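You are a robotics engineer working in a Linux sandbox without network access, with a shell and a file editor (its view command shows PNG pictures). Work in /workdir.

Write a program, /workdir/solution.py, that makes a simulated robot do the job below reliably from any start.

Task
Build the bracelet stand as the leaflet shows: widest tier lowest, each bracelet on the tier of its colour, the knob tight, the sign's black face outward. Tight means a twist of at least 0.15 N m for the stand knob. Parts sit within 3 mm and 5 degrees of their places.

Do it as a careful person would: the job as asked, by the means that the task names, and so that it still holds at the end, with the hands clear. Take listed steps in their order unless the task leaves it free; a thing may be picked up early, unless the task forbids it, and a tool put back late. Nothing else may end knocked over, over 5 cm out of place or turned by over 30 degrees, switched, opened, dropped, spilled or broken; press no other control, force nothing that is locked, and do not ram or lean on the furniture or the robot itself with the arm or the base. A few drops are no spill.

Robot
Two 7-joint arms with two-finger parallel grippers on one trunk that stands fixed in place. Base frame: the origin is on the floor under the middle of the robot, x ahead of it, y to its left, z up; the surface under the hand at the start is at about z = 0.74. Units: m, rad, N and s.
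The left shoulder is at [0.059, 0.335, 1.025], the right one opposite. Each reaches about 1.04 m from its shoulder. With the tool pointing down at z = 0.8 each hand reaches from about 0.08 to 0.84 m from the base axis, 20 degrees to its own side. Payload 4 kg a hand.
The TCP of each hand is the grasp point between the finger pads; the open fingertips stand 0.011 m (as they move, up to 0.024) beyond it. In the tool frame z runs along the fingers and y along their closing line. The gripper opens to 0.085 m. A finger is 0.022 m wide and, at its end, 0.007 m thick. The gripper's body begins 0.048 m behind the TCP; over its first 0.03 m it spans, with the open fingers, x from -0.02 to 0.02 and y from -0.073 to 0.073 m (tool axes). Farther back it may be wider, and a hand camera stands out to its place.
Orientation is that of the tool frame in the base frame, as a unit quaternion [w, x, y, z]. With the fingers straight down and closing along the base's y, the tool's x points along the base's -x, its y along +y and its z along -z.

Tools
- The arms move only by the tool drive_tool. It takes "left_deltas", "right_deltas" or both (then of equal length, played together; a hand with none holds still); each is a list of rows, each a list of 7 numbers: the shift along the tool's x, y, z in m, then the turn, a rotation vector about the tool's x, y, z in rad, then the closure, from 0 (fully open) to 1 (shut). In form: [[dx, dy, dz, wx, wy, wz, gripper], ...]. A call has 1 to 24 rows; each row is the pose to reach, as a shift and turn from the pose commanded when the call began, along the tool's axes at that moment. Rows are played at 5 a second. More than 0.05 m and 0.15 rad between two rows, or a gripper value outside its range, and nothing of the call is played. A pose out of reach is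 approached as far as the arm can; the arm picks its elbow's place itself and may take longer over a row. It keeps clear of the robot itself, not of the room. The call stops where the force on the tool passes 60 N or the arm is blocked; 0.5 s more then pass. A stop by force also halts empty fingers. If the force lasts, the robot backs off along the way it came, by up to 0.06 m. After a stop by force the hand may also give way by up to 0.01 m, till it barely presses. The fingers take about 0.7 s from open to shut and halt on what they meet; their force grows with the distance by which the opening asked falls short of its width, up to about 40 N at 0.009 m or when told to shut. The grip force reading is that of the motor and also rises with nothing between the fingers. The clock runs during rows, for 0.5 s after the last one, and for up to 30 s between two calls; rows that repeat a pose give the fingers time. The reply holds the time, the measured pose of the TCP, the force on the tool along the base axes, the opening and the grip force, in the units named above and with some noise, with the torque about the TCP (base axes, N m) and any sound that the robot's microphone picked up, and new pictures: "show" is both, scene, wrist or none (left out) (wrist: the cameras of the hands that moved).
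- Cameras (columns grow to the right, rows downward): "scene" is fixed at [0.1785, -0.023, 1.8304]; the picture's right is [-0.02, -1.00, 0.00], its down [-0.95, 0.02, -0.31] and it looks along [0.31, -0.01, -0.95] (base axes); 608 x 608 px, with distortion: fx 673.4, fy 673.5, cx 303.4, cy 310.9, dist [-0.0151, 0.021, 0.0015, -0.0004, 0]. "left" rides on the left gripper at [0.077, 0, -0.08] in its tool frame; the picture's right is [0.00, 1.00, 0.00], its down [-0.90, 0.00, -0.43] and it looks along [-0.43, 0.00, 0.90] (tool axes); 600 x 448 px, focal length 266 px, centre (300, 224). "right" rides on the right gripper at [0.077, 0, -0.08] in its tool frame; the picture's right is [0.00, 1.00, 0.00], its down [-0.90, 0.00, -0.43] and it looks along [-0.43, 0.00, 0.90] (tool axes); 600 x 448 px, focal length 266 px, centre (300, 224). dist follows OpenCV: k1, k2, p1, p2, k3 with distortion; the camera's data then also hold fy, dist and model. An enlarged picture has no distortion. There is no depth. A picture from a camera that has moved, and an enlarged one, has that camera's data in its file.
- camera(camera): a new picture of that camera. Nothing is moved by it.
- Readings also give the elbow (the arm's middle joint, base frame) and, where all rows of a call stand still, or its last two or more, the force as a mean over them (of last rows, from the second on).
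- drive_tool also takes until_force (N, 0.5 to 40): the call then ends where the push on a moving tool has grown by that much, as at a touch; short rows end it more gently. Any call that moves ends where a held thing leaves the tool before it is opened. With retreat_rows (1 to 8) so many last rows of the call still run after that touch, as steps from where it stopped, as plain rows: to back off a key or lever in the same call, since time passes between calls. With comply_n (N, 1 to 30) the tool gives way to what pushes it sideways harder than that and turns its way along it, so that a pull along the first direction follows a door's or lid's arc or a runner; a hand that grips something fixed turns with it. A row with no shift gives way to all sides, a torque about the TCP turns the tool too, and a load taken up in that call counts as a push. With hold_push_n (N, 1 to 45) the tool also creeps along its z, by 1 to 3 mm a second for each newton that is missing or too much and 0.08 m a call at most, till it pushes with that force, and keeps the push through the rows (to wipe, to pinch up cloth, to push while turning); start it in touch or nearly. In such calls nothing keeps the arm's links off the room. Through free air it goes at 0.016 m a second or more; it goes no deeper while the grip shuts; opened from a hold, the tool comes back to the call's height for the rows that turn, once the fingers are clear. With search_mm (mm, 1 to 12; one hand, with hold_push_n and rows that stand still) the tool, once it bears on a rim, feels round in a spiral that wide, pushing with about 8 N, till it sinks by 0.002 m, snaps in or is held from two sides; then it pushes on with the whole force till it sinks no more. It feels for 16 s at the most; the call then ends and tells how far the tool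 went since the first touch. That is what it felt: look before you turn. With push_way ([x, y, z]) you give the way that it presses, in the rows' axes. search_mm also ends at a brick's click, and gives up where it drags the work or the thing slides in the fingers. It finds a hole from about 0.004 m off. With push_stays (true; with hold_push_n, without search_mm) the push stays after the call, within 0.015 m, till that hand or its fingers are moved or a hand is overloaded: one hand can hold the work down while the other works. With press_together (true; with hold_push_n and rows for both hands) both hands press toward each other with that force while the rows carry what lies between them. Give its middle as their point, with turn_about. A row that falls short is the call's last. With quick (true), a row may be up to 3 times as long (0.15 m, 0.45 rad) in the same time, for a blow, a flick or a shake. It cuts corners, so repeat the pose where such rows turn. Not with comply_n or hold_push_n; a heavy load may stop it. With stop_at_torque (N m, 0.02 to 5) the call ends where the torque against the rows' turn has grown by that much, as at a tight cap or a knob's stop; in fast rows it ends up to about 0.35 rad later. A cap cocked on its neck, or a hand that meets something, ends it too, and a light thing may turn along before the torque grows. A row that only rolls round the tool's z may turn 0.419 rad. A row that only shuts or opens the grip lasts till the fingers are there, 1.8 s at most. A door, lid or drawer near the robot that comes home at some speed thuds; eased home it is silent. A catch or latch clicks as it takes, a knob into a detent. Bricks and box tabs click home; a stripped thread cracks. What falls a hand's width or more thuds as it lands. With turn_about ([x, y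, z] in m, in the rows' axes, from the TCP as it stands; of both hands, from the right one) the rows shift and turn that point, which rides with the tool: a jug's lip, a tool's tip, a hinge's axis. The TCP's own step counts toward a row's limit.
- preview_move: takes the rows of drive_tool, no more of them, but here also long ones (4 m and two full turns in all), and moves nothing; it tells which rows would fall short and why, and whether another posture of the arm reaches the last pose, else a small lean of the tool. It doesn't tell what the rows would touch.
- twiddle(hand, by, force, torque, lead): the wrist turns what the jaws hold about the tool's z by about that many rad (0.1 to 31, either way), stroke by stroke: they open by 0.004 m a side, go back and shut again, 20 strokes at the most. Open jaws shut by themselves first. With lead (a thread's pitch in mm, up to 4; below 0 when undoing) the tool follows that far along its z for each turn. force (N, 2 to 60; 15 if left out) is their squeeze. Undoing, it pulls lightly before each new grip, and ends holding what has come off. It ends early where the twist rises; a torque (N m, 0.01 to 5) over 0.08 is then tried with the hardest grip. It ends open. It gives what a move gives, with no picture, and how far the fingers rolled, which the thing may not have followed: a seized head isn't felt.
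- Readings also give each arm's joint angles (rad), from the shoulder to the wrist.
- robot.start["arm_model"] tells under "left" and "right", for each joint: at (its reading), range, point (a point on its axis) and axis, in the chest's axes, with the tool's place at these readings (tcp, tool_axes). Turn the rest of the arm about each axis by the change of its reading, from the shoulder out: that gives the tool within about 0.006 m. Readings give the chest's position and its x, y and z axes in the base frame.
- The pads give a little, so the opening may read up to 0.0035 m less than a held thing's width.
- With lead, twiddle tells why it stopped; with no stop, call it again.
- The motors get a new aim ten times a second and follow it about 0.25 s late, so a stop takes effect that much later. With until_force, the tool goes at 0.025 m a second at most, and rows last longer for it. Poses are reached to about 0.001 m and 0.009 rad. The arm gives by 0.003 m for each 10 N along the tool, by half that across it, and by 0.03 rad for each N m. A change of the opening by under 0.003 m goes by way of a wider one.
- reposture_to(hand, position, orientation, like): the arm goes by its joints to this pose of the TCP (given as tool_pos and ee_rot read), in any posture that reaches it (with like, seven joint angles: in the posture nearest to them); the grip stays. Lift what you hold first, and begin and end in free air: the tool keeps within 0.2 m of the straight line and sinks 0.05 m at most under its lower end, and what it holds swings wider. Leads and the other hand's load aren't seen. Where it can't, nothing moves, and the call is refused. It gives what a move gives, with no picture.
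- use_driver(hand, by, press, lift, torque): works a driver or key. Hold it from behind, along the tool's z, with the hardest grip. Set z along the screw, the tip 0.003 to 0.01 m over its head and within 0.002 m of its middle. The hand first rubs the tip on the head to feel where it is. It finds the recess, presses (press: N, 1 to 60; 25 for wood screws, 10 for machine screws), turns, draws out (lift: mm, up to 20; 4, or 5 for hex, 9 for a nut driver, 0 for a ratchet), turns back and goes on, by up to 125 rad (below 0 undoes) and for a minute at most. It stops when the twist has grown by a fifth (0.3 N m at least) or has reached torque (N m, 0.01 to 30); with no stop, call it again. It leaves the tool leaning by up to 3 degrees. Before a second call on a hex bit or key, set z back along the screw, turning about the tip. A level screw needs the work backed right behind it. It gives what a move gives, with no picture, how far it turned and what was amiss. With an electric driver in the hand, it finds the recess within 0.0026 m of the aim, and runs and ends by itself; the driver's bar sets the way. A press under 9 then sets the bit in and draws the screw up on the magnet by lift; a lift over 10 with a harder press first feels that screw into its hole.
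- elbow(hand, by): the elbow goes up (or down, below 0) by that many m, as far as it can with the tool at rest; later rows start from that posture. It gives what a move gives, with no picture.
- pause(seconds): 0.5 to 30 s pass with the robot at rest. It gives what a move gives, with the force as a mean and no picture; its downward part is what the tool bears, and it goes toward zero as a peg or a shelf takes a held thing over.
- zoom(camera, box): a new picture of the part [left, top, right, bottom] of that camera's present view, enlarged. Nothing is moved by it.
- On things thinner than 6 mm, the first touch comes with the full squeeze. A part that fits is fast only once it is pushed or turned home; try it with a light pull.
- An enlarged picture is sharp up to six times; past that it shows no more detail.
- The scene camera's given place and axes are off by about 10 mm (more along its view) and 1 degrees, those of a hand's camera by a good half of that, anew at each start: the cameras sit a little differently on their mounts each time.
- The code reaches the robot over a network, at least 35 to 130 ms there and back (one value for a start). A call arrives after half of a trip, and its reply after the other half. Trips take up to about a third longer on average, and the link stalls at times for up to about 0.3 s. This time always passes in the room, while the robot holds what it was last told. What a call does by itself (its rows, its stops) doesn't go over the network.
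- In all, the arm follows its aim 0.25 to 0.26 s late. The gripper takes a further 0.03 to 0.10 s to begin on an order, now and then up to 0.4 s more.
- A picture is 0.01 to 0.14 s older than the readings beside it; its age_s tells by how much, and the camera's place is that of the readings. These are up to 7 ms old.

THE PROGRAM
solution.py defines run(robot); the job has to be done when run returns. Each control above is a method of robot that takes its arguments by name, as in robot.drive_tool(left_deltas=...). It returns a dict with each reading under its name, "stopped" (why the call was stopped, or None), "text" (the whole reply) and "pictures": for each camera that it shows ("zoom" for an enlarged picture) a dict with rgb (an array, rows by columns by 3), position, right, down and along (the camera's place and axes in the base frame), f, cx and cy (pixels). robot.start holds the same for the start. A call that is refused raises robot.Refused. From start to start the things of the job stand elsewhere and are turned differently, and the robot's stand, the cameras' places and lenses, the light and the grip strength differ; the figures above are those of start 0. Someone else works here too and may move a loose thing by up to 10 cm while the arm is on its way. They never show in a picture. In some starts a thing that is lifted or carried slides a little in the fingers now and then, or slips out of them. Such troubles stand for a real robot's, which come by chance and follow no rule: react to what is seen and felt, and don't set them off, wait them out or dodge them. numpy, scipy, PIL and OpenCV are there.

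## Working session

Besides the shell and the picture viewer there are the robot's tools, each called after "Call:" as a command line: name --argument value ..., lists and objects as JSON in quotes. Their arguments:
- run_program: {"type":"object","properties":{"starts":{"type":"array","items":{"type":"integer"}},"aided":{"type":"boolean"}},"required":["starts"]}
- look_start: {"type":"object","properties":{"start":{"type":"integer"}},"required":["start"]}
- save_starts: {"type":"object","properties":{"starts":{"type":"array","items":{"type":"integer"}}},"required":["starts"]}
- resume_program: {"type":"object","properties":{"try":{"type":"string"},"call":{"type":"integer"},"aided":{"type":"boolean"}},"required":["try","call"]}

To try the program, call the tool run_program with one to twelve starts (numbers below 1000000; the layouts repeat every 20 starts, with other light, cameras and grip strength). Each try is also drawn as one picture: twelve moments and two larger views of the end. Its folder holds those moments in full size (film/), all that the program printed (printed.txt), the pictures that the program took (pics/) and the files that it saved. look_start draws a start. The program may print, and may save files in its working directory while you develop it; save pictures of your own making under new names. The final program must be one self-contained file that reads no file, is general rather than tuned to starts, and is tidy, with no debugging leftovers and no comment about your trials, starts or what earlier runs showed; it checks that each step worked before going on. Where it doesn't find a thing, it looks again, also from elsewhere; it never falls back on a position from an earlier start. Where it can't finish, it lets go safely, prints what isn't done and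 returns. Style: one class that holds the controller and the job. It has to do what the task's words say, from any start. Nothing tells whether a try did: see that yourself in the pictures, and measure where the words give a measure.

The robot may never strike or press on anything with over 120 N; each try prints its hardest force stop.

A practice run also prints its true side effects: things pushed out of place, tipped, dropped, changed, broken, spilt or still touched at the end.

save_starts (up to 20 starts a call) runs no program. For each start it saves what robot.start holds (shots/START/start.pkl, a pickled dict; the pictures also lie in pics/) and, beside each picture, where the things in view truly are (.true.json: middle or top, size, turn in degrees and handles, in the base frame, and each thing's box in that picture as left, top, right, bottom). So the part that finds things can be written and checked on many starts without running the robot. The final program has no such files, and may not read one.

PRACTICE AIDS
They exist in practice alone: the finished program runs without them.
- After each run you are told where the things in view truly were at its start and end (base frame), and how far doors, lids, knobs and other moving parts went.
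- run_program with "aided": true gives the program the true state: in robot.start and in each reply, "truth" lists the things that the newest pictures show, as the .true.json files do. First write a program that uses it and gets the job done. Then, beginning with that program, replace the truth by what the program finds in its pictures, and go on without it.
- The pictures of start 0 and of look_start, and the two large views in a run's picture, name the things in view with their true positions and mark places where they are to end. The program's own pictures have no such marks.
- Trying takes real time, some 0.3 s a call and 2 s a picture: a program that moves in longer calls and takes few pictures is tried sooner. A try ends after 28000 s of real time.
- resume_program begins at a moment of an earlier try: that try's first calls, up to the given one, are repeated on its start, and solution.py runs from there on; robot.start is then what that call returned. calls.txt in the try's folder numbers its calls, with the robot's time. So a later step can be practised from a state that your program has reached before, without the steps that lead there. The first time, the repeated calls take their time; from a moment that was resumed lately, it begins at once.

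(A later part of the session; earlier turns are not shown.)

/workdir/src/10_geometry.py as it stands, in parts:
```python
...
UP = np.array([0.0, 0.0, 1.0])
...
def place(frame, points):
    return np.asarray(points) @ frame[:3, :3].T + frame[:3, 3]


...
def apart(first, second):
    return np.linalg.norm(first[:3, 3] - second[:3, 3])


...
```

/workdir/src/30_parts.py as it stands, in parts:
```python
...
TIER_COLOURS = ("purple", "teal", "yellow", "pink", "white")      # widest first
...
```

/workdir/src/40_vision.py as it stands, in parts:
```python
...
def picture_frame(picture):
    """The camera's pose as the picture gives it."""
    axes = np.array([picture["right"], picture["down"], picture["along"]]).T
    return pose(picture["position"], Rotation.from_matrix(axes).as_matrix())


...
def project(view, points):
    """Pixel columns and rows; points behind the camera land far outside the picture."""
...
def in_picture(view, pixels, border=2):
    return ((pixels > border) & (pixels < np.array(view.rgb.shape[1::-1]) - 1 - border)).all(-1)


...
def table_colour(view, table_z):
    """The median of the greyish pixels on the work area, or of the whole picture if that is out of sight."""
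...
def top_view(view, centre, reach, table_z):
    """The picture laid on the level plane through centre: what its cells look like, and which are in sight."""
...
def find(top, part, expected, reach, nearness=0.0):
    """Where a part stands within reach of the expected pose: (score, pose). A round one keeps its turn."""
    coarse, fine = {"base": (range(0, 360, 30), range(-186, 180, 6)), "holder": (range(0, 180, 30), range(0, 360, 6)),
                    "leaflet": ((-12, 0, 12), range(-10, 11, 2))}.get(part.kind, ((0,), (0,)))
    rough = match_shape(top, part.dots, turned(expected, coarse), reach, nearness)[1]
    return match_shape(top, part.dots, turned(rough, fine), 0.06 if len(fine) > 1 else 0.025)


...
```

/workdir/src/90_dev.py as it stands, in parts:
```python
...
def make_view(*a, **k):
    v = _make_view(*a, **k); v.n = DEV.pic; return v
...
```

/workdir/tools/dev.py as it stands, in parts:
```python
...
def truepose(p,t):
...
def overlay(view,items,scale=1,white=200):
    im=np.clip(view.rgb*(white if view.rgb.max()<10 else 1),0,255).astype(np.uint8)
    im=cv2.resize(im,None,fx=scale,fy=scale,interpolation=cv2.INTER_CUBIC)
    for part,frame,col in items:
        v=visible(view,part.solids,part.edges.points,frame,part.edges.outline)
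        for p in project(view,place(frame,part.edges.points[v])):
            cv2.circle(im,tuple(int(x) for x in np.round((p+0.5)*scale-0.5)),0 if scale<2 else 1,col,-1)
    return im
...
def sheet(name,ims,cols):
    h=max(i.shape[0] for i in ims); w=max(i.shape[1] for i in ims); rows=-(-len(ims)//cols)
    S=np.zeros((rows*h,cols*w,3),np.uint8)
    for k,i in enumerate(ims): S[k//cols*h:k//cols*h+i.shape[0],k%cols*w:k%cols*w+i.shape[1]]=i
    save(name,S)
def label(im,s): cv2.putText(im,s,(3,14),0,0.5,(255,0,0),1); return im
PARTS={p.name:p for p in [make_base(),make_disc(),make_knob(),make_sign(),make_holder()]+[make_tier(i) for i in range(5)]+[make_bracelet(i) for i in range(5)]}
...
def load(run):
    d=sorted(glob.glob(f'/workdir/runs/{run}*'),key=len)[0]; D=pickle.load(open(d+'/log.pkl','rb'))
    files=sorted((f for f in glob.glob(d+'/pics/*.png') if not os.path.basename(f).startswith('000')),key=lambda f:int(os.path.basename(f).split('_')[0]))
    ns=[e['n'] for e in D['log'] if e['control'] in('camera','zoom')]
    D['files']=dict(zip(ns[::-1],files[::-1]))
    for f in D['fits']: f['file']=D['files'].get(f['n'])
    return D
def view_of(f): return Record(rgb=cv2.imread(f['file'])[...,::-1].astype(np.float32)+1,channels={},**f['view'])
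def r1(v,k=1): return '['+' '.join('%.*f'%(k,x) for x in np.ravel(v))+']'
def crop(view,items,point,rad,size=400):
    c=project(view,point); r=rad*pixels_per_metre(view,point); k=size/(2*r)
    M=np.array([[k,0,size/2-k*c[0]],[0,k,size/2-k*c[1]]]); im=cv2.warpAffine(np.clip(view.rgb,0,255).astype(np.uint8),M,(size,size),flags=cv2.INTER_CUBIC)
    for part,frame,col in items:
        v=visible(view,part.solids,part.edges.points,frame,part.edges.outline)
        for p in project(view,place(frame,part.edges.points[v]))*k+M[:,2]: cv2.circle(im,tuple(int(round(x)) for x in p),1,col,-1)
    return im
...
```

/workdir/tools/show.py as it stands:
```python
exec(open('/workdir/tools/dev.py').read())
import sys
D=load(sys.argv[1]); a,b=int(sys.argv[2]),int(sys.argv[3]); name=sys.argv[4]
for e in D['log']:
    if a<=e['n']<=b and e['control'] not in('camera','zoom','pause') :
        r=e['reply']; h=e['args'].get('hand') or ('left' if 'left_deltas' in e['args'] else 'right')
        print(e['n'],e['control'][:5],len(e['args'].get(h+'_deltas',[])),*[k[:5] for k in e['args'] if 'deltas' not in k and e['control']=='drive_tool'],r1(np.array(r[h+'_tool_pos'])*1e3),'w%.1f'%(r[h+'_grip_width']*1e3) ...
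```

Call:
run_program --starts '[4,5,8,10,15,17]' --aided true

```text
start 4: the program ran to its end; ended at 412 s after 184 calls; force stops 0; side effects: none; picture: runs/016_start4/film.png
truly, at the start (base frame, m): stand base middle [0.413, -0.097, 0.757], turned 90.0 degrees; purple tier middle [0.298, 0.22, 0.761], turned 0.0 degrees; purple sample bracelet middle [0.423, -0.482, 0.749], turned 175.0 degrees; teal tier middle [0.44, -0.3, 0.761], turned -1.0 degrees; teal sample bracelet middle [0.269, -0.127, 0.749], turned 73.0 degrees; yellow tier middle [0.366, 0.042, 0.761], turned -71.0 degrees; yellow sample bracelet middle [0.293, -0.3, 0.749], turned 94.0 degrees; pink tier middle [0.285, -0.442, 0.761], turned -157.0 degrees; pink sample bracelet middle [0.411, 0.201, 0.749], turned 85.0 degrees; white tier middle [0.575, 0.183, 0.771], turned 67.0 degrees; white sample bracelet middle [0.544, -0.435, 0.749], turned -153.0 degrees; top disc middle [0.575, -0.321, 0.749], turned 15.0 degrees; size sign middle [0.558, -0.025, 0.77], turned -90.0 degrees; stand knob middle [0.496, -0.213, 0.75], turned 6.0 degrees; red buckle socket middle [0.521, -0.573, 0.746], turned -175.0 degrees; thumb nut middle [0.613, -0.58, 0.747], turned -90.0 degrees
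truly, at the end (base frame, m): stand base middle [0.413, -0.097, 0.757], turned 90.0 degrees; purple tier middle [0.298, 0.22, 0.761], turned 0.0 degrees; purple sample bracelet middle [0.423, -0.482, 0.749], turned 175.0 degrees; teal tier middle [0.44, -0.3, 0.761], turned -1.0 degrees; teal sample bracelet middle [0.269, -0.127, 0.749], turned 73.0 degrees; yellow tier middle [0.366, 0.042, 0.761], turned -71.0 degrees; yellow sample bracelet middle [0.293, -0.3, 0.749], turned 94.0 degrees; pink tier middle [0.285, -0.442, 0.761], turned -157.0 degrees; pink sample bracelet middle [0.411, 0.201, 0.749], turned 85.0 degrees; white tier middle [0.575, 0.183, 0.771], turned 67.0 degrees; white sample bracelet middle [0.544, -0.435, 0.749], turned -153.0 degrees; top disc middle [0.575, -0.321, 0.749], turned 15.0 degrees; size sign middle [0.558, -0.025, 0.77], turned -90.0 degrees; stand knob middle [0.496, -0.213, 0.75], turned 6.0 degrees; red buckle socket middle [0.521, -0.573, 0.746], turned -175.0 degrees
right camera: it saw too few tiers
right camera: it saw too few tiers
sign: it doesn't sit in the fingers as it should
sign: drive_tool was refused (row 1 steps farther than a row can; nothing moved)
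sign: it has been moved
sign: it has been moved
Stopped: gave up on the sign. Not done: sign, white tier, top disc, knob

start 5: the program ran to its end; ended at 566 s after 315 calls; force stops 0; side effects: none; picture: runs/016_start5/film.png
truly, at the start (base frame, m): stand base middle [0.494, -0.05, 0.757], turned -90.0 degrees; purple tier middle [0.402, 0.214, 0.761], turned -126.0 degrees; purple sample bracelet middle [0.522, -0.323, 0.749], turned 132.0 degrees; teal tier middle [0.541, -0.192, 0.761], turned -81.0 degrees; teal sample bracelet middle [0.36, 0.065, 0.749], turned -89.0 degrees; yellow tier middle [0.571, 0.102, 0.761], turned 51.0 degrees; yellow sample bracelet middle [0.361, -0.196, 0.749], turned -176.0 degrees; pink tier middle [0.378, -0.333, 0.761], turned 32.0 degrees; pink sample bracelet middle [0.537, 0.236, 0.749], turned 89.0 degrees; white tier middle [0.651, 0.268, 0.771], turned -47.0 degrees; white sample bracelet middle [0.662, -0.28, 0.749], turned -88.0 degrees; top disc middle [0.666, -0.168, 0.749], turned 104.0 degrees; size sign middle [0.658, 0.025, 0.77], turned -90.0 degrees; stand knob middle [0.703, -0.059, 0.75], turned 74.0 degrees; red buckle socket middle [0.621, -0.523, 0.746], turned -175.0 degrees; bracelet stand leaflet middle [0.887, -0.09, 0.873], turned -101.0 degrees
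truly, at the end (base frame, m): stand base middle [0.494, -0.052, 0.757], turned -89.0 degrees; purple tier middle [0.402, 0.214, 0.761], turned -126.0 degrees; purple sample bracelet middle [0.522, -0.323, 0.749], turned 132.0 degrees; teal tier middle [0.541, -0.192, 0.761], turned -81.0 degrees; teal sample bracelet middle [0.36, 0.065, 0.749], turned -89.0 degrees; yellow tier middle [0.571, 0.102, 0.761], turned 51.0 degrees; yellow sample bracelet middle [0.361, -0.196, 0.749], turned -176.0 degrees; pink tier middle [0.378, -0.333, 0.761], turned 32.0 degrees; pink sample bracelet middle [0.537, 0.236, 0.749], turned 89.0 degrees; white tier middle [0.513, -0.051, 0.795], turned -89.0 degrees; white sample bracelet middle [0.662, -0.28, 0.749], turned -88.0 degrees; top disc middle [0.512, -0.05, 0.806], turned 120.0 degrees; size sign middle [0.43, -0.052, 0.778], turned -89.0 degrees; stand knob middle [0.703, -0.059, 0.75], turned 74.0 degrees
sign: test of put_back
top disc: it doesn't show in its place
top disc: it can't be measured where it was seen
top disc: it can't be measured where it was seen
top disc: it can't be measured where it was seen
Stopped: gave up on the top disc. Not done: top disc, knob

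start 8: the program ran to its end; ended at 509 s after 291 calls; force stops 0; side effects: none; picture: runs/016_start8/film.png
truly, at the start (base frame, m): stand base middle [0.444, -0.05, 0.757], turned -90.0 degrees; purple tier middle [0.431, 0.15, 0.761], turned 68.0 degrees; purple sample bracelet middle [0.494, -0.389, 0.749], turned -162.0 degrees; teal tier middle [0.476, -0.25, 0.761], turned -103.0 degrees; teal sample bracelet middle [0.296, -0.02, 0.749], turned -77.0 degrees; yellow tier middle [0.722, 0.274, 0.761], turned -108.0 degrees; yellow sample bracelet middle [0.329, -0.213, 0.749], turned 82.0 degrees; pink tier middle [0.336, -0.349, 0.761], turned 88.0 degrees; pink sample bracelet middle [0.595, 0.321, 0.749], turned 168.0 degrees; white tier middle [0.576, 0.203, 0.771], turned -173.0 degrees; white sample bracelet middle [0.645, -0.293, 0.749], turned 56.0 degrees; top disc middle [0.645, -0.141, 0.749], turned -3.0 degrees; size sign middle [0.608, 0.025, 0.77], turned -90.0 degrees; stand knob middle [0.561, -0.079, 0.75], turned 111.0 degrees; red buckle socket middle [0.571, -0.523, 0.746], turned -175.0 degrees; thumb nut middle [0.663, -0.53, 0.747], turned -90.0 degrees
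truly, at the end (base frame, m): stand base middle [0.444, -0.049, 0.757], turned -91.0 degrees; purple tier middle [0.431, 0.15, 0.761], turned 68.0 degrees; purple sample bracelet middle [0.494, -0.389, 0.749], turned -162.0 degrees; teal tier middle [0.476, -0.25, 0.761], turned -103.0 degrees; teal sample bracelet middle [0.296, -0.02, 0.749], turned -77.0 degrees; yellow tier middle [0.722, 0.274, 0.761], turned -108.0 degrees; yellow sample bracelet middle [0.329, -0.213, 0.749], turned 82.0 degrees; pink tier middle [0.336, -0.349, 0.761], turned 88.0 degrees; pink sample bracelet middle [0.595, 0.321, 0.749], turned 168.0 degrees; white tier middle [0.463, -0.049, 0.795], turned 179.0 degrees; white sample bracelet middle [0.645, -0.293, 0.749], turned 56.0 degrees; top disc middle [0.462, -0.048, 0.806], turned 26.0 degrees; size sign middle [0.38, -0.048, 0.778], turned -91.0 degrees; stand knob middle [0.561, -0.079, 0.75], turned 111.0 degrees; red buckle socket middle [0.571, -0.523, 0.746], turned -175.0 degrees
sign: test of put_back
top disc: it doesn't show in its place
top disc: it can't be measured where it was seen
top disc: it can't be measured where it was seen
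top disc: it can't be measured where it was seen
Stopped: gave up on the top disc. Not done: top disc, knob

start 10: the program ran to its end; ended at 529 s after 283 calls; force stops 0; side effects: none; picture: runs/016_start10/film.png
truly, at the start (base frame, m): stand base middle [0.494, 0.0, 0.757], turned -90.0 degrees; purple tier middle [0.403, 0.302, 0.761], turned 50.0 degrees; purple sample bracelet middle [0.541, -0.289, 0.749], turned 131.0 degrees; teal tier middle [0.526, -0.148, 0.761], turned -91.0 degrees; teal sample bracelet middle [0.422, 0.161, 0.749], turned 89.0 degrees; yellow tier middle [0.553, 0.171, 0.761], turned -86.0 degrees; yellow sample bracelet middle [0.344, -0.171, 0.749], turned -21.0 degrees; pink tier middle [0.39, -0.391, 0.761], turned 93.0 degrees; pink sample bracelet middle [0.554, 0.306, 0.749], turned 53.0 degrees; white tier middle [0.684, 0.251, 0.771], turned 116.0 degrees; white sample bracelet middle [0.678, -0.291, 0.749], turned 118.0 degrees; top disc middle [0.674, -0.089, 0.749], turned 67.0 degrees; size sign middle [0.658, 0.075, 0.77], turned -90.0 degrees; stand knob middle [0.359, -0.034, 0.75], turned -5.0 degrees; red buckle socket middle [0.621, -0.473, 0.746], turned -175.0 degrees; bracelet stand leaflet middle [0.871, 0.001, 0.873], turned -92.0 degrees
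truly, at the end (base frame, m): stand base middle [0.493, 0.003, 0.757], turned -91.0 degrees; purple tier middle [0.403, 0.302, 0.761], turned 50.0 degrees; purple sample bracelet middle [0.541, -0.289, 0.749], turned 131.0 degrees; teal tier middle [0.526, -0.148, 0.761], turned -91.0 degrees; teal sample bracelet middle [0.422, 0.161, 0.749], turned 89.0 degrees; yellow tier middle [0.553, 0.171, 0.761], turned -86.0 degrees; yellow sample bracelet middle [0.344, -0.171, 0.749], turned -21.0 degrees; pink tier middle [0.39, -0.391, 0.761], turned 93.0 degrees; pink sample bracelet middle [0.554, 0.306, 0.749], turned 53.0 degrees; white tier middle [0.512, 0.002, 0.795], turned 87.0 degrees; white sample bracelet middle [0.678, -0.291, 0.749], turned 118.0 degrees; top disc middle [0.513, 0.002, 0.806], turned 81.0 degrees; size sign middle [0.43, 0.004, 0.778], turned -91.0 degrees; stand knob middle [0.359, -0.034, 0.75], turned -5.0 degrees
sign: test of put_back
top disc: it doesn't show in its place
top disc: it can't be measured where it was seen
top disc: it can't be measured where it was seen
top disc: it can't be measured where it was seen
Stopped: gave up on the top disc. Not done: top disc, knob

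start 15: the program ran to its end; ended at 528 s after 291 calls; force stops 0; side effects: none; picture: runs/016_start15/film.png
truly, at the start (base frame, m): stand base middle [0.485, -0.051, 0.757], turned -92.0 degrees; purple tier middle [0.351, 0.232, 0.761], turned -77.0 degrees; purple sample bracelet middle [0.485, -0.33, 0.749], turned 136.0 degrees; teal tier middle [0.495, -0.193, 0.761], turned -84.0 degrees; teal sample bracelet middle [0.367, 0.08, 0.749], turned -15.0 degrees; yellow tier middle [0.498, 0.104, 0.761], turned -87.0 degrees; yellow sample bracelet middle [0.328, -0.234, 0.749], turned -106.0 degrees; pink tier middle [0.324, -0.369, 0.761], turned -43.0 degrees; pink sample bracelet middle [0.507, 0.24, 0.749], turned -92.0 degrees; white tier middle [0.653, 0.24, 0.771], turned 166.0 degrees; white sample bracelet middle [0.636, -0.434, 0.749], turned -47.0 degrees; top disc middle [0.655, -0.236, 0.749], turned -124.0 degrees; size sign middle [0.608, 0.025, 0.77], turned -90.0 degrees; stand knob middle [0.295, -0.079, 0.75], turned -36.0 degrees; red buckle socket middle [0.571, -0.523, 0.746], turned -175.0 degrees; thumb nut middle [0.663, -0.53, 0.747], turned -90.0 degrees
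truly, at the end (base frame, m): stand base middle [0.484, -0.049, 0.757], turned -93.0 degrees; purple tier middle [0.351, 0.232, 0.761], turned -77.0 degrees; purple sample bracelet middle [0.485, -0.33, 0.749], turned 136.0 degrees; teal tier middle [0.495, -0.193, 0.761], turned -84.0 degrees; teal sample bracelet middle [0.367, 0.08, 0.749], turned -15.0 degrees; yellow tier middle [0.498, 0.104, 0.761], turned -87.0 degrees; yellow sample bracelet middle [0.328, -0.234, 0.749], turned -106.0 degrees; pink tier middle [0.324, -0.369, 0.761], turned -43.0 degrees; pink sample bracelet middle [0.507, 0.24, 0.749], turned -92.0 degrees; white tier middle [0.503, -0.05, 0.795], turned 178.0 degrees; white sample bracelet middle [0.636, -0.434, 0.749], turned -47.0 degrees; top disc middle [0.503, -0.05, 0.806], turned -96.0 degrees; size sign middle [0.42, -0.047, 0.778], turned -93.0 degrees; stand knob middle [0.295, -0.079, 0.75], turned -36.0 degrees; red buckle socket middle [0.571, -0.523, 0.746], turned -175.0 degrees
sign: test of put_back
top disc: it doesn't show in its place
top disc: it can't be measured where it was seen
top disc: it can't be measured where it was seen
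top disc: it can't be measured where it was seen
Stopped: gave up on the top disc. Not done: top disc, knob

start 17: the program ran to its end; ended at 536 s after 318 calls; force stops 0; side effects: none; picture: runs/016_start17/film.png
truly, at the start (base frame, m): stand base middle [0.513, -0.051, 0.757], turned -84.0 degrees; purple tier middle [0.355, 0.19, 0.761], turned 127.0 degrees; purple sample bracelet middle [0.525, -0.376, 0.749], turned -94.0 degrees; teal tier middle [0.487, -0.246, 0.761], turned -75.0 degrees; teal sample bracelet middle [0.348, 0.039, 0.749], turned 47.0 degrees; yellow tier middle [0.519, 0.107, 0.761], turned -126.0 degrees; yellow sample bracelet middle [0.362, -0.202, 0.749], turned -79.0 degrees; pink tier middle [0.387, -0.43, 0.761], turned 157.0 degrees; pink sample bracelet middle [0.558, 0.258, 0.749], turned -70.0 degrees; white tier middle [0.698, 0.255, 0.771], turned -175.0 degrees; white sample bracelet middle [0.695, -0.385, 0.749], turned 167.0 degrees; top disc middle [0.674, -0.2, 0.749], turned 95.0 degrees; size sign middle [0.658, 0.025, 0.77], turned -90.0 degrees; stand knob middle [0.653, -0.282, 0.75], turned 144.0 degrees; red buckle socket middle [0.621, -0.523, 0.746], turned -175.0 degrees; thumb nut middle [0.713, -0.53, 0.747], turned -90.0 degrees
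truly, at the end (base frame, m): stand base middle [0.513, -0.051, 0.757], turned -84.0 degrees; purple tier middle [0.355, 0.19, 0.761], turned 127.0 degrees; purple sample bracelet middle [0.525, -0.376, 0.749], turned -94.0 degrees; teal tier middle [0.487, -0.246, 0.761], turned -75.0 degrees; teal sample bracelet middle [0.348, 0.039, 0.749], turned 47.0 degrees; yellow tier middle [0.519, 0.107, 0.761], turned -126.0 degrees; yellow sample bracelet middle [0.362, -0.202, 0.749], turned -79.0 degrees; pink tier middle [0.387, -0.43, 0.761], turned 157.0 degrees; pink sample bracelet middle [0.558, 0.258, 0.749], turned -70.0 degrees; white tier middle [0.532, -0.049, 0.795], turned -174.0 degrees; white sample bracelet middle [0.695, -0.385, 0.749], turned 167.0 degrees; top disc middle [0.533, -0.049, 0.806], turned 115.0 degrees; size sign middle [0.45, -0.058, 0.778], turned -84.0 degrees; stand knob middle [0.653, -0.282, 0.75], turned 144.0 degrees
sign: test of put_back
top disc: it doesn't show in its place
top disc: it can't be measured where it was seen
top disc: it can't be measured where it was seen
top disc: it can't be measured where it was seen
Stopped: gave up on the top disc. Not done: top disc, knob
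```

```bash
cd /workdir && grep -v 'fit .* tier' runs/016_start4/dev.txt | cut -c1-170 | tail -42; grep -h -E '####|slot_in|touch_down' runs/016_start5/dev.txt | cut -c1-130; for s in 8 10 15 17; do echo $s $(grep -h -E 'slot_in|touch_down' runs/016_start$s/dev.txt | awk '{ if ($3=="slot_in") printf "%s(%s) ", $4, $8; else printf "%s ", $5}'); done
```

```text
 128  302.0 creep True right [486.7 -61.9 813.8] w4.4 F[-0.3 0.0 0.4]
 129  303.4 grip right [487.3 -62.7 813.9] w8.0 F[-0.2 -1.4 0.0] gf 0
 130  304.4 grip right [487.3 -62.7 813.9] w4.2 F[-0.6 -0.6 0.0] gf 26
 132  305.5    fit sign pic 132 share 0.12 moved [-0.2 0.9 0.0] err[-1.1 1.2 1.3] yaw+0.0 tilt 0/0
 132  305.5 !! measure_held it doesn't sit in the fingers as it should
 134  314.0 #### inject 0 0
 143  323.3 settle left [-0.3 -0.0 -0.4] 0.43 deg
 144  325.4 creep False right [557.5 -61.4 797.6] w4.9 F[1.7 -0.1 -0.8]
 144  325.4 touch_down sank 9.5 off [0.4 0.2]
 145  327.9 creep True right [557.8 -65.6 798.0] w4.6 F[0.7 0.6 0.2]
 146  329.9 creep False right [557.3 -59.9 793.7] w4.6 F[0.4 1.7 4.6]
 146  329.9 slot_in True off [0.4 -0.8 -0.1]
 147  329.9    truth sign [0.557, -0.025, 0.77] yaw -90.0 tilt 1; base [0.413, -0.097, 0.757] yaw 90.0 tilt 0;
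 147  329.9 #### result 0 0 True err[0.9 -0.9 1.1] yaw+0.3 tilt 0/1
 149  337.1    drive_tool says: right hand out of reach, approached as far as the arm can: row 13 (row 13: joint 6 at its end (1 is at the shoulder); short by 0.001 m and
 149  337.1 REFUSED drive_tool was refused (row 1 steps farther than a row can; nothing moved)
 149  337.1 !! play drive_tool was refused (row 1 steps farther than a row can; nothing moved)
 151  343.2 settle left [0.1 0.1 -0.3] 0.20 deg
 152  345.2 creep False right [557.5 -62.2 798.9] w4.9 F[0.4 -0.3 0.6]
 152  345.2 touch_down sank 8.2 off [0.4 -0.5]
 153  347.5 creep True right [557.5 -65.2 797.6] w4.9 F[1.5 0.0 -0.9]
 154  349.2 creep True right [557.2 -63.3 796.8] w4.9 F[1.4 1.2 0.0]
 154  349.2 slot_in False off [0.3 -4.2 3.0]
 155  350.4 creep True right [557.4 -63.1 794.6] w4.9 F[1.4 0.2 0.8]
 156  351.4 grip right [556.6 -62.4 794.3] w15.0 F[-0.1 -0.6 0.1] gf 0
 159  358.5 ==== begin sign cpu 79 real 519
 161  359.6 survey off: [] clutter 2094
 161  359.6 plan sign: right yaw -90 lean 45 seat 0
 166  371.9    fit sign pic 166 share 0.67 moved [-3.3 2.9 0.1] err[-3.3 1.4 4.0] yaw+3.0 tilt 3/0
 166  371.9 measure sign err[-3.3 1.4 4.0] yaw+3.0 tilt 3/0
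 166  371.9 plan sign: right yaw -87 lean 45 seat 0
 169  379.0    fit sign pic 169 share 0.25 moved [-1.6 -0.1 -0.0] err[-5.0 1.3 4.0] yaw+3.0 tilt 3/0
 169  379.0 !! pick it has been moved
 171  385.1 ==== begin sign cpu 85 real 551
 173  386.2 survey off: [] clutter 2117
 173  386.2 plan sign: right yaw -87 lean 45 seat 0
 178  399.9    fit sign pic 178 share 0.36 moved [-0.4 0.3 0.0] err[-3.8 1.6 4.1] yaw+4.9 tilt 3/0
 178  399.9 measure sign err[-3.8 1.6 4.1] yaw+4.9 tilt 3/0
 178  399.9 plan sign: right yaw -85 lean 45 seat 0
 181  405.8    fit sign pic 181 share 0.14 moved [-1.0 -0.1 -0.0] err[-4.8 1.6 4.1] yaw+4.9 tilt 3/0
 181  405.8 !! pick it has been moved
 183  411.7 end cpu 91 real 582
  80  191.0 #### inject 0 0
  83  195.5 touch_down sank 8.6 off [0.4 -0.2]
  85  200.7 slot_in True off [0.6 -1.6 0.2]
  86  200.7 #### result 0 0 True err[0.3 0.2 0.2] yaw+0.1 tilt 1/1
  94  210.6 #### inject 0 1.8
 104  222.2 touch_down sank 7.0 off [0.4 -0.5]
 106  227.4 slot_in True off [0.5 -2.0 1.2]
 107  227.4 #### result 0 1.8 True err[-0.2 1.1 0.9] yaw+0.3 tilt 1/0
 115  237.2 #### inject 0 -1.8
 122  245.6 touch_down sank 7.7 off [-0.3 -0.1]
 124  250.6 slot_in True off [-0.1 1.2 0.2]
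 125  250.6 #### result 0 -1.8 True err[-0.2 0.4 -0.7] yaw-0.3 tilt 0/1
 133  260.8 #### inject 0.7 0
 143  272.1 touch_down sank 3.9 off [-0.1 1.2]
 148  277.9 touch_down sank 3.4 off [0.0 -0.1]
 153  283.9 touch_down sank 4.5 off [-0.1 -0.3]
 160  291.8 touch_down sank 3.8 off [-1.0 0.0]
 163  295.9 touch_down sank 7.6 off [-0.1 -0.8]
 165  301.2 slot_in True off [-1.1 -0.7 -0.1]
 166  301.2 #### result 0.7 0 True err[-0.8 0.5 -1.0] yaw-0.1 tilt 1/0
 181  321.3 touch_down sank 4.2 off [0.1 -0.5]
 185  326.1 touch_down sank 4.7 off [0.0 0.9]
 188  330.3 touch_down sank 5.6 off [-0.4 -0.2]
 190  335.4 slot_in True off [-1.2 0.0 -1.0]
 223  389.4 touch_down sank 7.6 off [0.2 -0.8]
 225  394.5 slot_in True off [-0.3 0.1 -0.4]
8 4.4 7.9 True(-0.0]) 8.7 True(-0.0]) 4.2 7.9 True(0.1]) 6.8 True(0.0]) 8.7 True(-0.7]) 7.0 True(0.1])
10 8.4 True(0.0]) 8.4 True(0.0]) 7.9 True(0.0]) 7.8 True(0.1]) 8.5 True(-0.9]) 8.5 True(-0.2])
15 8.8 True(-0.2]) 7.6 True(-0.2]) 8.2 True(-0.6]) 8.0 True(-0.3]) 7.6 True(0.2]) 7.8 True(0.5])
17 3.0 3.2 3.2 3.4 3.2 False(12.2]) 7.9 False(3.0]) 3.2 3.3 3.4 7.8 True(0.9]) 7.6 True(1.6]) 9.4 True(-0.4]) 7.9 True(0.1])
```

```bash
cd /workdir && grep -A62 'begin sign' runs/016_start17/dev.txt | head -66 | grep -v settle | cut -c1-130; grep adjust runs/016_start17/dev.txt | cut -c1-150; echo; grep -E 'adjust|!!' runs/016_start4/dev.txt | head -5| cut -c1-150; grep -A12 'begin sign' runs/016_start4/dev.txt | head -12 | cut -c1-150;  grep 'fit top disc' runs/016_start5/dev.txt | cut -c1-130
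```

```text
  57  131.0 ==== begin sign cpu 42 real 228
  59  139.1 survey off: [] clutter 4116
  59  139.1 plan sign: right yaw -90 lean 45 seat 0
  64  153.6    fit sign pic 64 share 0.81 moved [0.5 -0.6 -0.0] err[0.5 0.4 0.1] yaw+0.2 tilt 0/0
  64  153.6 measure sign err[0.5 0.4 0.1] yaw+0.2 tilt 0/0
  64  153.6 plan sign: right yaw -90 lean 45 seat 0
  67  160.4    fit sign pic 67 share 0.79 moved [-0.0 0.0 -0.0] err[0.4 0.4 0.1] yaw+0.2 tilt 0/0
  71  165.5 creep False right [658.6 -8.2 792.5] w14.7 F[0.3 0.2 -0.7]
  72  166.6 grip right [658.4 -8.2 792.5] w4.4 F[-0.6 0.3 0.8] gf 19
  76  172.0    fit base pic 76 share 0.98 moved [0.1 -3.7 -0.1] err[0.2 -0.7 0.1] yaw+0.0 tilt 0/0
  78  174.9 creep True right [443.1 -93.4 832.2] w4.5 F[0.4 0.1 1.2]
  79  176.1 grip right [442.0 -93.6 832.3] w8.2 F[-0.1 0.8 -0.4] gf 0
  80  177.1 grip right [442.0 -93.6 832.4] w4.9 F[1.2 0.1 1.0] gf 19
  82  178.1    fit sign pic 82 share 0.77 moved [-0.2 -2.4 0.0] err[-0.4 4.0 0.1] yaw+1.1 tilt 0/1
  82  178.1 measure_held local [-26.3 1.0 70.6] lean 0.0
  82  178.1    fit base pic 82 share 0.99 moved [-0.0 -0.4 -0.1] err[0.2 -1.0 -0.1] yaw+0.1 tilt 0/0
  83  179.9 #### inject 0 0
  87  184.4 creep True right [453.0 -95.7 832.7] w4.2 F[-0.7 0.0 0.7]
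  87  184.4 touch_down sank 3.0 off [0.9 -0.3]
  93  190.9 creep True right [453.2 -95.0 832.5] w4.2 F[0.6 0.2 0.7]
  93  190.9 touch_down sank 3.2 off [0.5 0.1]
  97  195.5 creep True right [451.9 -94.9 832.5] w4.2 F[0.5 -0.1 1.0]
  97  195.5 touch_down sank 3.2 off [-0.4 0.3]
 102  200.9 creep True right [453.4 -95.8 832.3] w4.2 F[0.6 0.3 0.7]
 102  200.9 touch_down sank 3.4 off [-0.3 -0.1]
 112  211.3 creep True right [450.7 -95.6 832.5] w4.8 F[-0.9 -0.6 -0.2]
 112  211.3 touch_down sank 3.2 off [-0.8 -0.0]
 112  211.3 slot_in False off [-1.3 -5.1 12.2]
 113  211.3    truth sign [0.447, -0.064, 0.794] yaw -84.0 tilt 7; base [0.513, -0.051, 0.757] yaw -84.0 tilt 0;
 113  211.3 #### result 0 0 False err[0.2 8.2 4.6] yaw+0.4 tilt 7/7
 116  216.0 creep True right [442.5 -91.2 832.0] w4.7 F[0.6 0.0 0.8]
 117  217.2 grip right [443.7 -92.4 832.2] w8.1 F[0.2 0.1 0.3] gf 0
 118  218.2 grip right [443.6 -92.4 832.2] w4.9 F[1.7 0.1 -0.4] gf 18
 120  219.2    fit sign pic 120 share 0.90 moved [0.4 -2.0 -0.0] err[0.5 2.6 -0.1] yaw-0.2 tilt 0/1
 120  219.2 measure_held local [-26.9 0.3 70.1] lean 0.0
 120  219.2    fit base pic 120 share 0.99 moved [0.2 0.3 -0.1] err[0.4 -0.8 -0.2] yaw+0.0 tilt 0/0
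 121  220.8 #### inject 0 1.8
 124  224.9 creep False right [453.1 -91.9 827.7] w4.4 F[0.3 0.2 -1.0]
 124  224.9 touch_down sank 7.9 off [-0.1 0.8]
 125  227.2 creep True right [453.3 -95.8 827.4] w4.4 F[1.8 -1.4 -0.6]
 126  229.3 creep True right [454.0 -91.0 823.1] w4.4 F[0.9 0.4 -0.2]
 126  229.3 slot_in False off [1.3 -3.4 3.0]
 127  229.3    truth sign [0.45, -0.059, 0.785] yaw -84.0 tilt 9; base [0.513, -0.051, 0.757] yaw -84.0 tilt 0;
 127  229.3 #### result 0 1.8 False err[0.6 2.6 3.6] yaw-0.1 tilt 3/9
 130  233.7 creep True right [442.3 -91.2 833.4] w4.9 F[0.0 -0.2 0.3]
 131  235.0 grip right [442.3 -91.2 833.4] w8.1 F[0.1 -0.1 -0.6] gf 0
 132  235.9 grip right [442.2 -91.2 833.3] w5.2 F[0.2 0.1 0.0] gf 19
 134  236.9    fit sign pic 134 share 0.89 moved [0.2 -0.3 -0.0] err[0.8 2.1 -0.2] yaw+0.2 tilt 0/2
 134  236.9 measure_held local [-27.9 0.5 70.5] lean 0.0
 134  236.9    fit base pic 134 share 0.97 moved [-0.3 0.1 -0.1] err[0.1 -0.7 -0.2] yaw+0.1 tilt 0/0
 135  238.6 #### inject 0 -1.8
 137  241.3 creep True right [453.1 -94.6 833.6] w5.2 F[-0.7 -0.3 0.9]
 137  241.3 touch_down sank 3.2 off [-0.3 0.9]
 140  245.2 creep True right [454.0 -95.9 833.5] w4.3 F[0.2 -1.0 1.0]
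--
 190  315.3 ==== begin sign cpu 58 real 486
 192  316.4 survey off: [] clutter 4319
  30   74.9    adjust [1.23 3.71 4.65] [0.49 0.15 -0.14] z 0.7494 px [0.08 0.26 0.17 0.16 0.02 0.66 0.47 0.11 0.16 0.07 0.18]
  55  129.4    adjust [3.09 2.30 6.67] [-0.16 -0.09 -0.40] z 0.7493 px [0.29 0.24 0.13 0.12 0.34 0.30 0.07 0.25 0.12]
  57  131.0    adjust [3.19 -0.82 11.14] [-0.08 -0.09 -0.88] z 0.7494 px [0.00 0.02 0.10 0.07]

  30   85.4    adjust [-2.39 -3.43 -1.55] [0.14 0.20 0.07] z 0.7505 px [0.04 0.02 0.03 0.09 0.00 0.03]
  55  141.1 !! calibrate it saw too few tiers
  80  196.1 !! calibrate it saw too few tiers
 105  251.3    adjust [0.17 2.59 2.21] [-0.73 1.03 0.51] z 0.7505 px [0.09 0.05 0.03 0.06 0.03 0.07]
 107  252.7    adjust [8.06 -19.17 5.55] [1.00 0.08 -0.89] z 0.7505 px [0.06 0.01 0.06 0.12 0.07]
 107  252.7 ==== begin sign cpu 67 real 369
 109  260.9 survey off: [] clutter 2097
 109  260.9 plan sign: right yaw -90 lean 45 seat 0
 114  275.6    fit sign pic 114 share 0.78 moved [-0.6 0.9 -0.0] err[-0.6 -0.1 1.3] yaw+0.3 tilt 0/0
 114  275.6 measure sign err[-0.6 -0.1 1.3] yaw+0.3 tilt 0/0
 114  275.6 plan sign: right yaw -90 lean 45 seat 0
 117  282.3    fit sign pic 117 share 0.59 moved [-0.3 -1.2 -0.0] err[-0.9 -1.3 1.2] yaw+0.3 tilt 0/0
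 119  284.6 settle left [0.2 -0.8 -0.4] 0.05 deg
 120  286.4 creep False right [558.0 -59.9 794.0] w14.1 F[-0.3 -0.1 0.0]
 121  287.4 grip right [558.0 -59.8 794.0] w4.4 F[1.4 1.1 0.3] gf 27
 126  297.5    fit base pic 126 share 0.85 moved [-0.1 -0.7 0.0] err[-0.1 2.3 1.3] yaw-1.0 tilt 0/0
 128  302.0 creep True right [486.7 -61.9 813.8] w4.4 F[-0.3 0.0 0.4]
 266  465.6    fit top disc pic 266 share 0.81 moved [-3.7 1.7 -0.0] err[0.3 -0.3 -0.4] yaw+1.0 tilt 0/0
 269  470.3    fit top disc pic 269 share 0.82 moved [-0.2 -0.2 -0.1] err[0.1 -0.5 -0.5] yaw+1.0 tilt 0/0
 277  480.3    fit top disc pic 277 share 0.96 moved [0.6 -0.9 -1.0] err[0.7 -0.8 -1.3] yaw+1.3 tilt 0/0
 286  494.3    fit top disc pic 286 share 0.19 moved [-0.2 0.8 0.5] err[0.4 -0.6 -0.4] yaw+1.3 tilt 0/0
 295  516.3    fit top disc pic 295 share 0.08 moved [-0.7 -0.1 -0.0] err[-52.1 18.5 -1.0] yaw+1.3 tilt 0/0
 304  537.6    fit top disc pic 304 share 0.05 moved [0.8 -1.3 0.0] err[-60.5 29.3 -1.0] yaw+1.3 tilt 0/0
 313  558.6    fit top disc pic 313 share 0.06 moved [0.5 -0.7 0.0] err[-56.9 19.9 -1.0] yaw+1.3 tilt 0/0
```

```bash
cd /workdir && cat > /tmp/v1.py <<'E'
exec(open('/workdir/tools/dev.py').read())
ims=[];S=PARTS['sign']
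for run,ns in (('016_start17',(76,82,134)),('016_start4',(126,132)),('016_start8',(None,))):
    D=load(run)
    for n in ns:
        fs=[f for f in D['fits'] if f['n']==n] if n else [f for f in D['fits'] if f['part']=='sign' and f['free'][0]<0.001][:1]
        f=fs[0]; v=view_of(f)
        im=overlay(v,[(PARTS[g['part']],g['found'],(255,0,0)) for g in fs if g['part']=='sign'],1)
        ims.append(label(cv2.resize(im[100:440,130:470],None,fx=1.2,fy=1.2),'%s %s'%(run,f['n'])))
sheet('/tmp/v1.png',ims,3)
E
python3 /tmp/v1.py; python3 tools/show.py 016_start17 72 80 "size sign" | cut -c1-200
```

```text
72 drive 1 [658.4 -8.2 792.5] w4.4 [-1 0 1]  ([0.658, 0.025, 0.77], -90.0, 0)
73 drive 1 [658.2 -7.2 822.0] w4.6 [-0 -0 -1]  ([0.658, 0.016, 0.776], -90.0, 10)
74 drive 10 [450.9 -89.3 882.1] w4.6 [-1 0 0]  ([0.449, -0.066, 0.836], -85.0, 10)
77 drive 2 [443.1 -93.4 832.1] w4.6 [1 0 9]  ([0.441, -0.066, 0.79], -84.0, 1)
78 drive 16 until [443.1 -93.4 832.2] w4.5 [0 0 1] stopped in row 3 (ri ([0.441, -0.066, 0.79], -84.0, 1)
79 drive 1 [442.0 -93.6 832.3] w8.2 [-0 1 -0]  ([0.441, -0.066, 0.79], -84.0, 0)
80 drive 1 [442.0 -93.6 832.4] w4.9 [1 0 1]  ([0.44, -0.066, 0.79], -85.0, 1)
```

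View /tmp/v1.png

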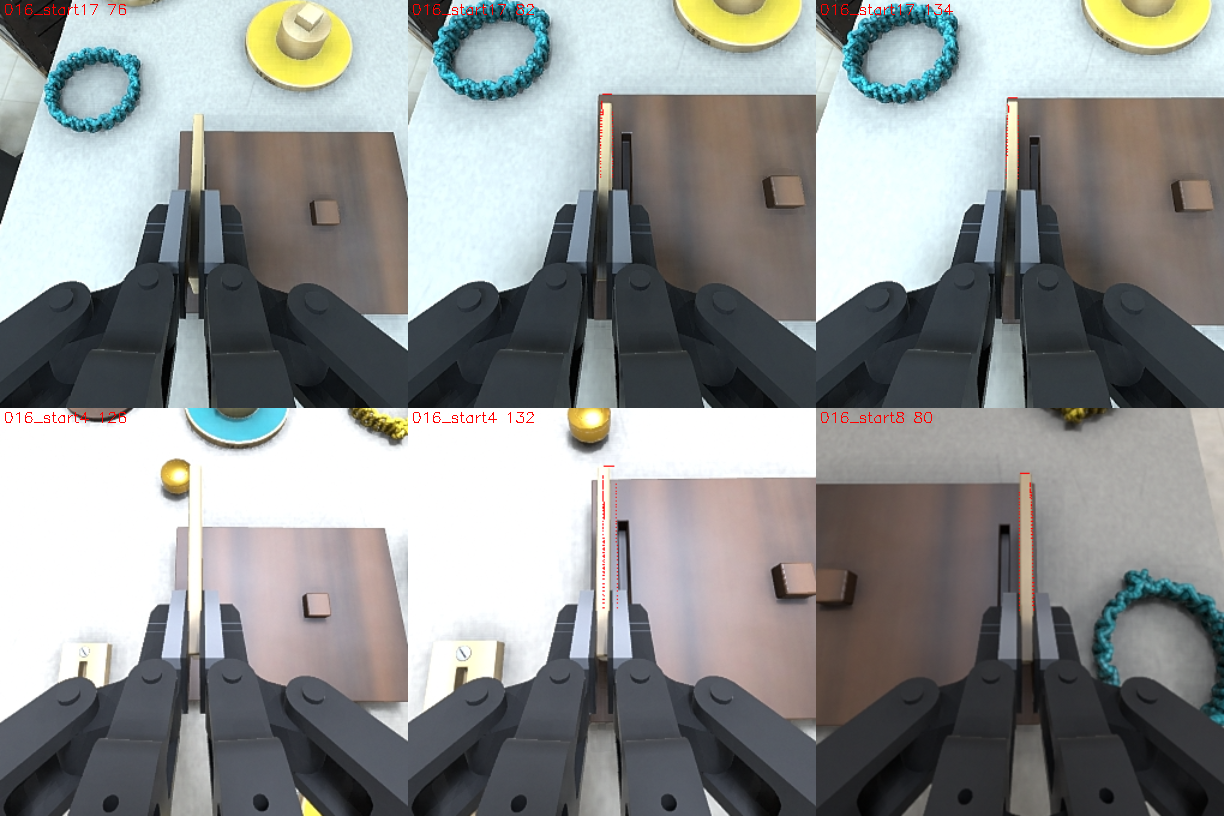

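```bash
cd /workdir && cat > /tmp/v2.py <<'E'
exec(open('/workdir/tools/dev.py').read())
D=load('016_start4'); T={t['name']:t for t in json.load(open('shots/4/pics/000_scene.true.json'))['things']}
ims=[]
for n,fn in sorted(D['files'].items()):
    if not(31<n<56) or 'right' not in fn: continue
    p=json.load(open(fn[:-3]+'json')); p['rgb']=cv2.imread(fn)[...,::-1]; v=make_view(p,picture_frame(p)); out=[]
    for c in TIER_COLOURS:
        t=PARTS[c+' tier']; P=truepose(t,T[t.name])
        if not in_picture(v,project(v,P[:3,3]),0) or apart(v.camera,P)>0.42: continue
        top=top_view(v,P[:3,3]+UP*0.01,0.24,0.74); s,f=find(top,t,P,0.11,2); out.append('%s %.2f (%.0f)'%(c,s,apart(f,P)*1e3))
    print(n,r1(table_colour(v,0.74),0),out); ims.append(cv2.resize(p['rgb'],None,fx=0.5,fy=0.5))
sheet('/tmp/v2.png',ims,4)
E
python3 /tmp/v2.py
```

```text
35 [240 243 243] ['teal 0.24 (4)', 'pink 0.96 (4)']
38 [224 225 224] ['teal 0.85 (6)']
41 [238 241 242] ['teal 0.57 (6)']
44 [255 255 255] ['teal 0.41 (7)', 'pink 0.37 (4)']
47 [251 253 253] ['teal 0.36 (7)', 'pink 0.12 (4)']
50 [255 255 255] ['teal 0.35 (8)', 'pink 0.02 (7)']
53 [210 211 208] ['teal 0.91 (10)', 'pink 0.42 (8)']
```

View /tmp/v2.png

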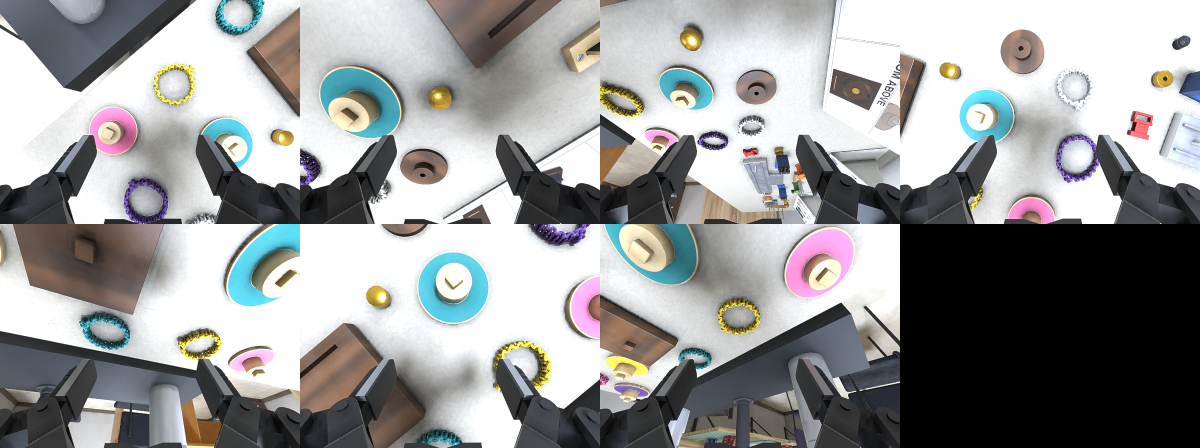

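```bash
cd /workdir && for d in runs/012_start2 runs/013*; do echo "$d $(grep 'fit top disc' $d/dev.txt | awk '{printf "%s ", $9}' | cut -c1-80)"; done; cat > /tmp/v3.py <<'E'
exec(open('/workdir/tools/dev.py').read())
ims=[];C=[]
for run in ['016_start5','016_start8','016_start10','016_start15','016_start17','012_start2']+['013_start%d'%s for s in (4,5,6,7,8,10,11,12,13,18,19)]:
    D=load(run); C+=[(run,f) for f in D['fits'] if f['part']=='top disc' and f['truth'] is not None and apart(f['start'],f['truth'])<0.012]
pickle.dump(C,open('/tmp/discfits.pkl','wb'))
for run,f in sorted(C,key=lambda c:c[1]['share'])[:12:2]:
    v=view_of(f); ims.append(label(crop(v,[(PARTS['top disc'],f['found'],(255,0,0))],place(f['found'],[0,0,0.01]),0.06,300),'%s %.2f'%(run,f['share'])))
sheet('/tmp/v3.png',ims,3)
E
python3 /tmp/v3.py
```

```text
runs/012_start2 1.00 1.00 0.99 0.52 0.60 
runs/013_start10 0.75 0.83 0.95 0.74 0.77 0.74 0.77 
runs/013_start11 0.83 0.91 1.00 0.67 0.71 
runs/013_start12 0.86 0.86 0.99 0.66 0.63 
runs/013_start13 0.94 0.97 0.98 0.62 0.72 0.60 0.62 0.63 0.69 0.63 
runs/013_start18 0.78 0.90 0.98 0.61 0.64 
runs/013_start19 0.77 0.88 0.91 0.81 0.55 0.78 0.82 0.83 0.79 0.76 0.80 0.83 0.83 0.83 0.81 
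runs/013_start4 0.79 0.87 1.00 0.63 0.51 
runs/013_start5 0.78 0.89 0.97 0.75 0.82 
runs/013_start6 1.00 1.00 0.98 0.53 0.44 0.54 
runs/013_start7 0.82 0.74 0.98 0.56 0.77 0.78 0.77 0.79 0.78 0.76 
runs/013_start8 0.80 0.75 0.96 0.63 0.66 0.69 0.70 0.67 0.67 0.64 
runs/013_start9 
```

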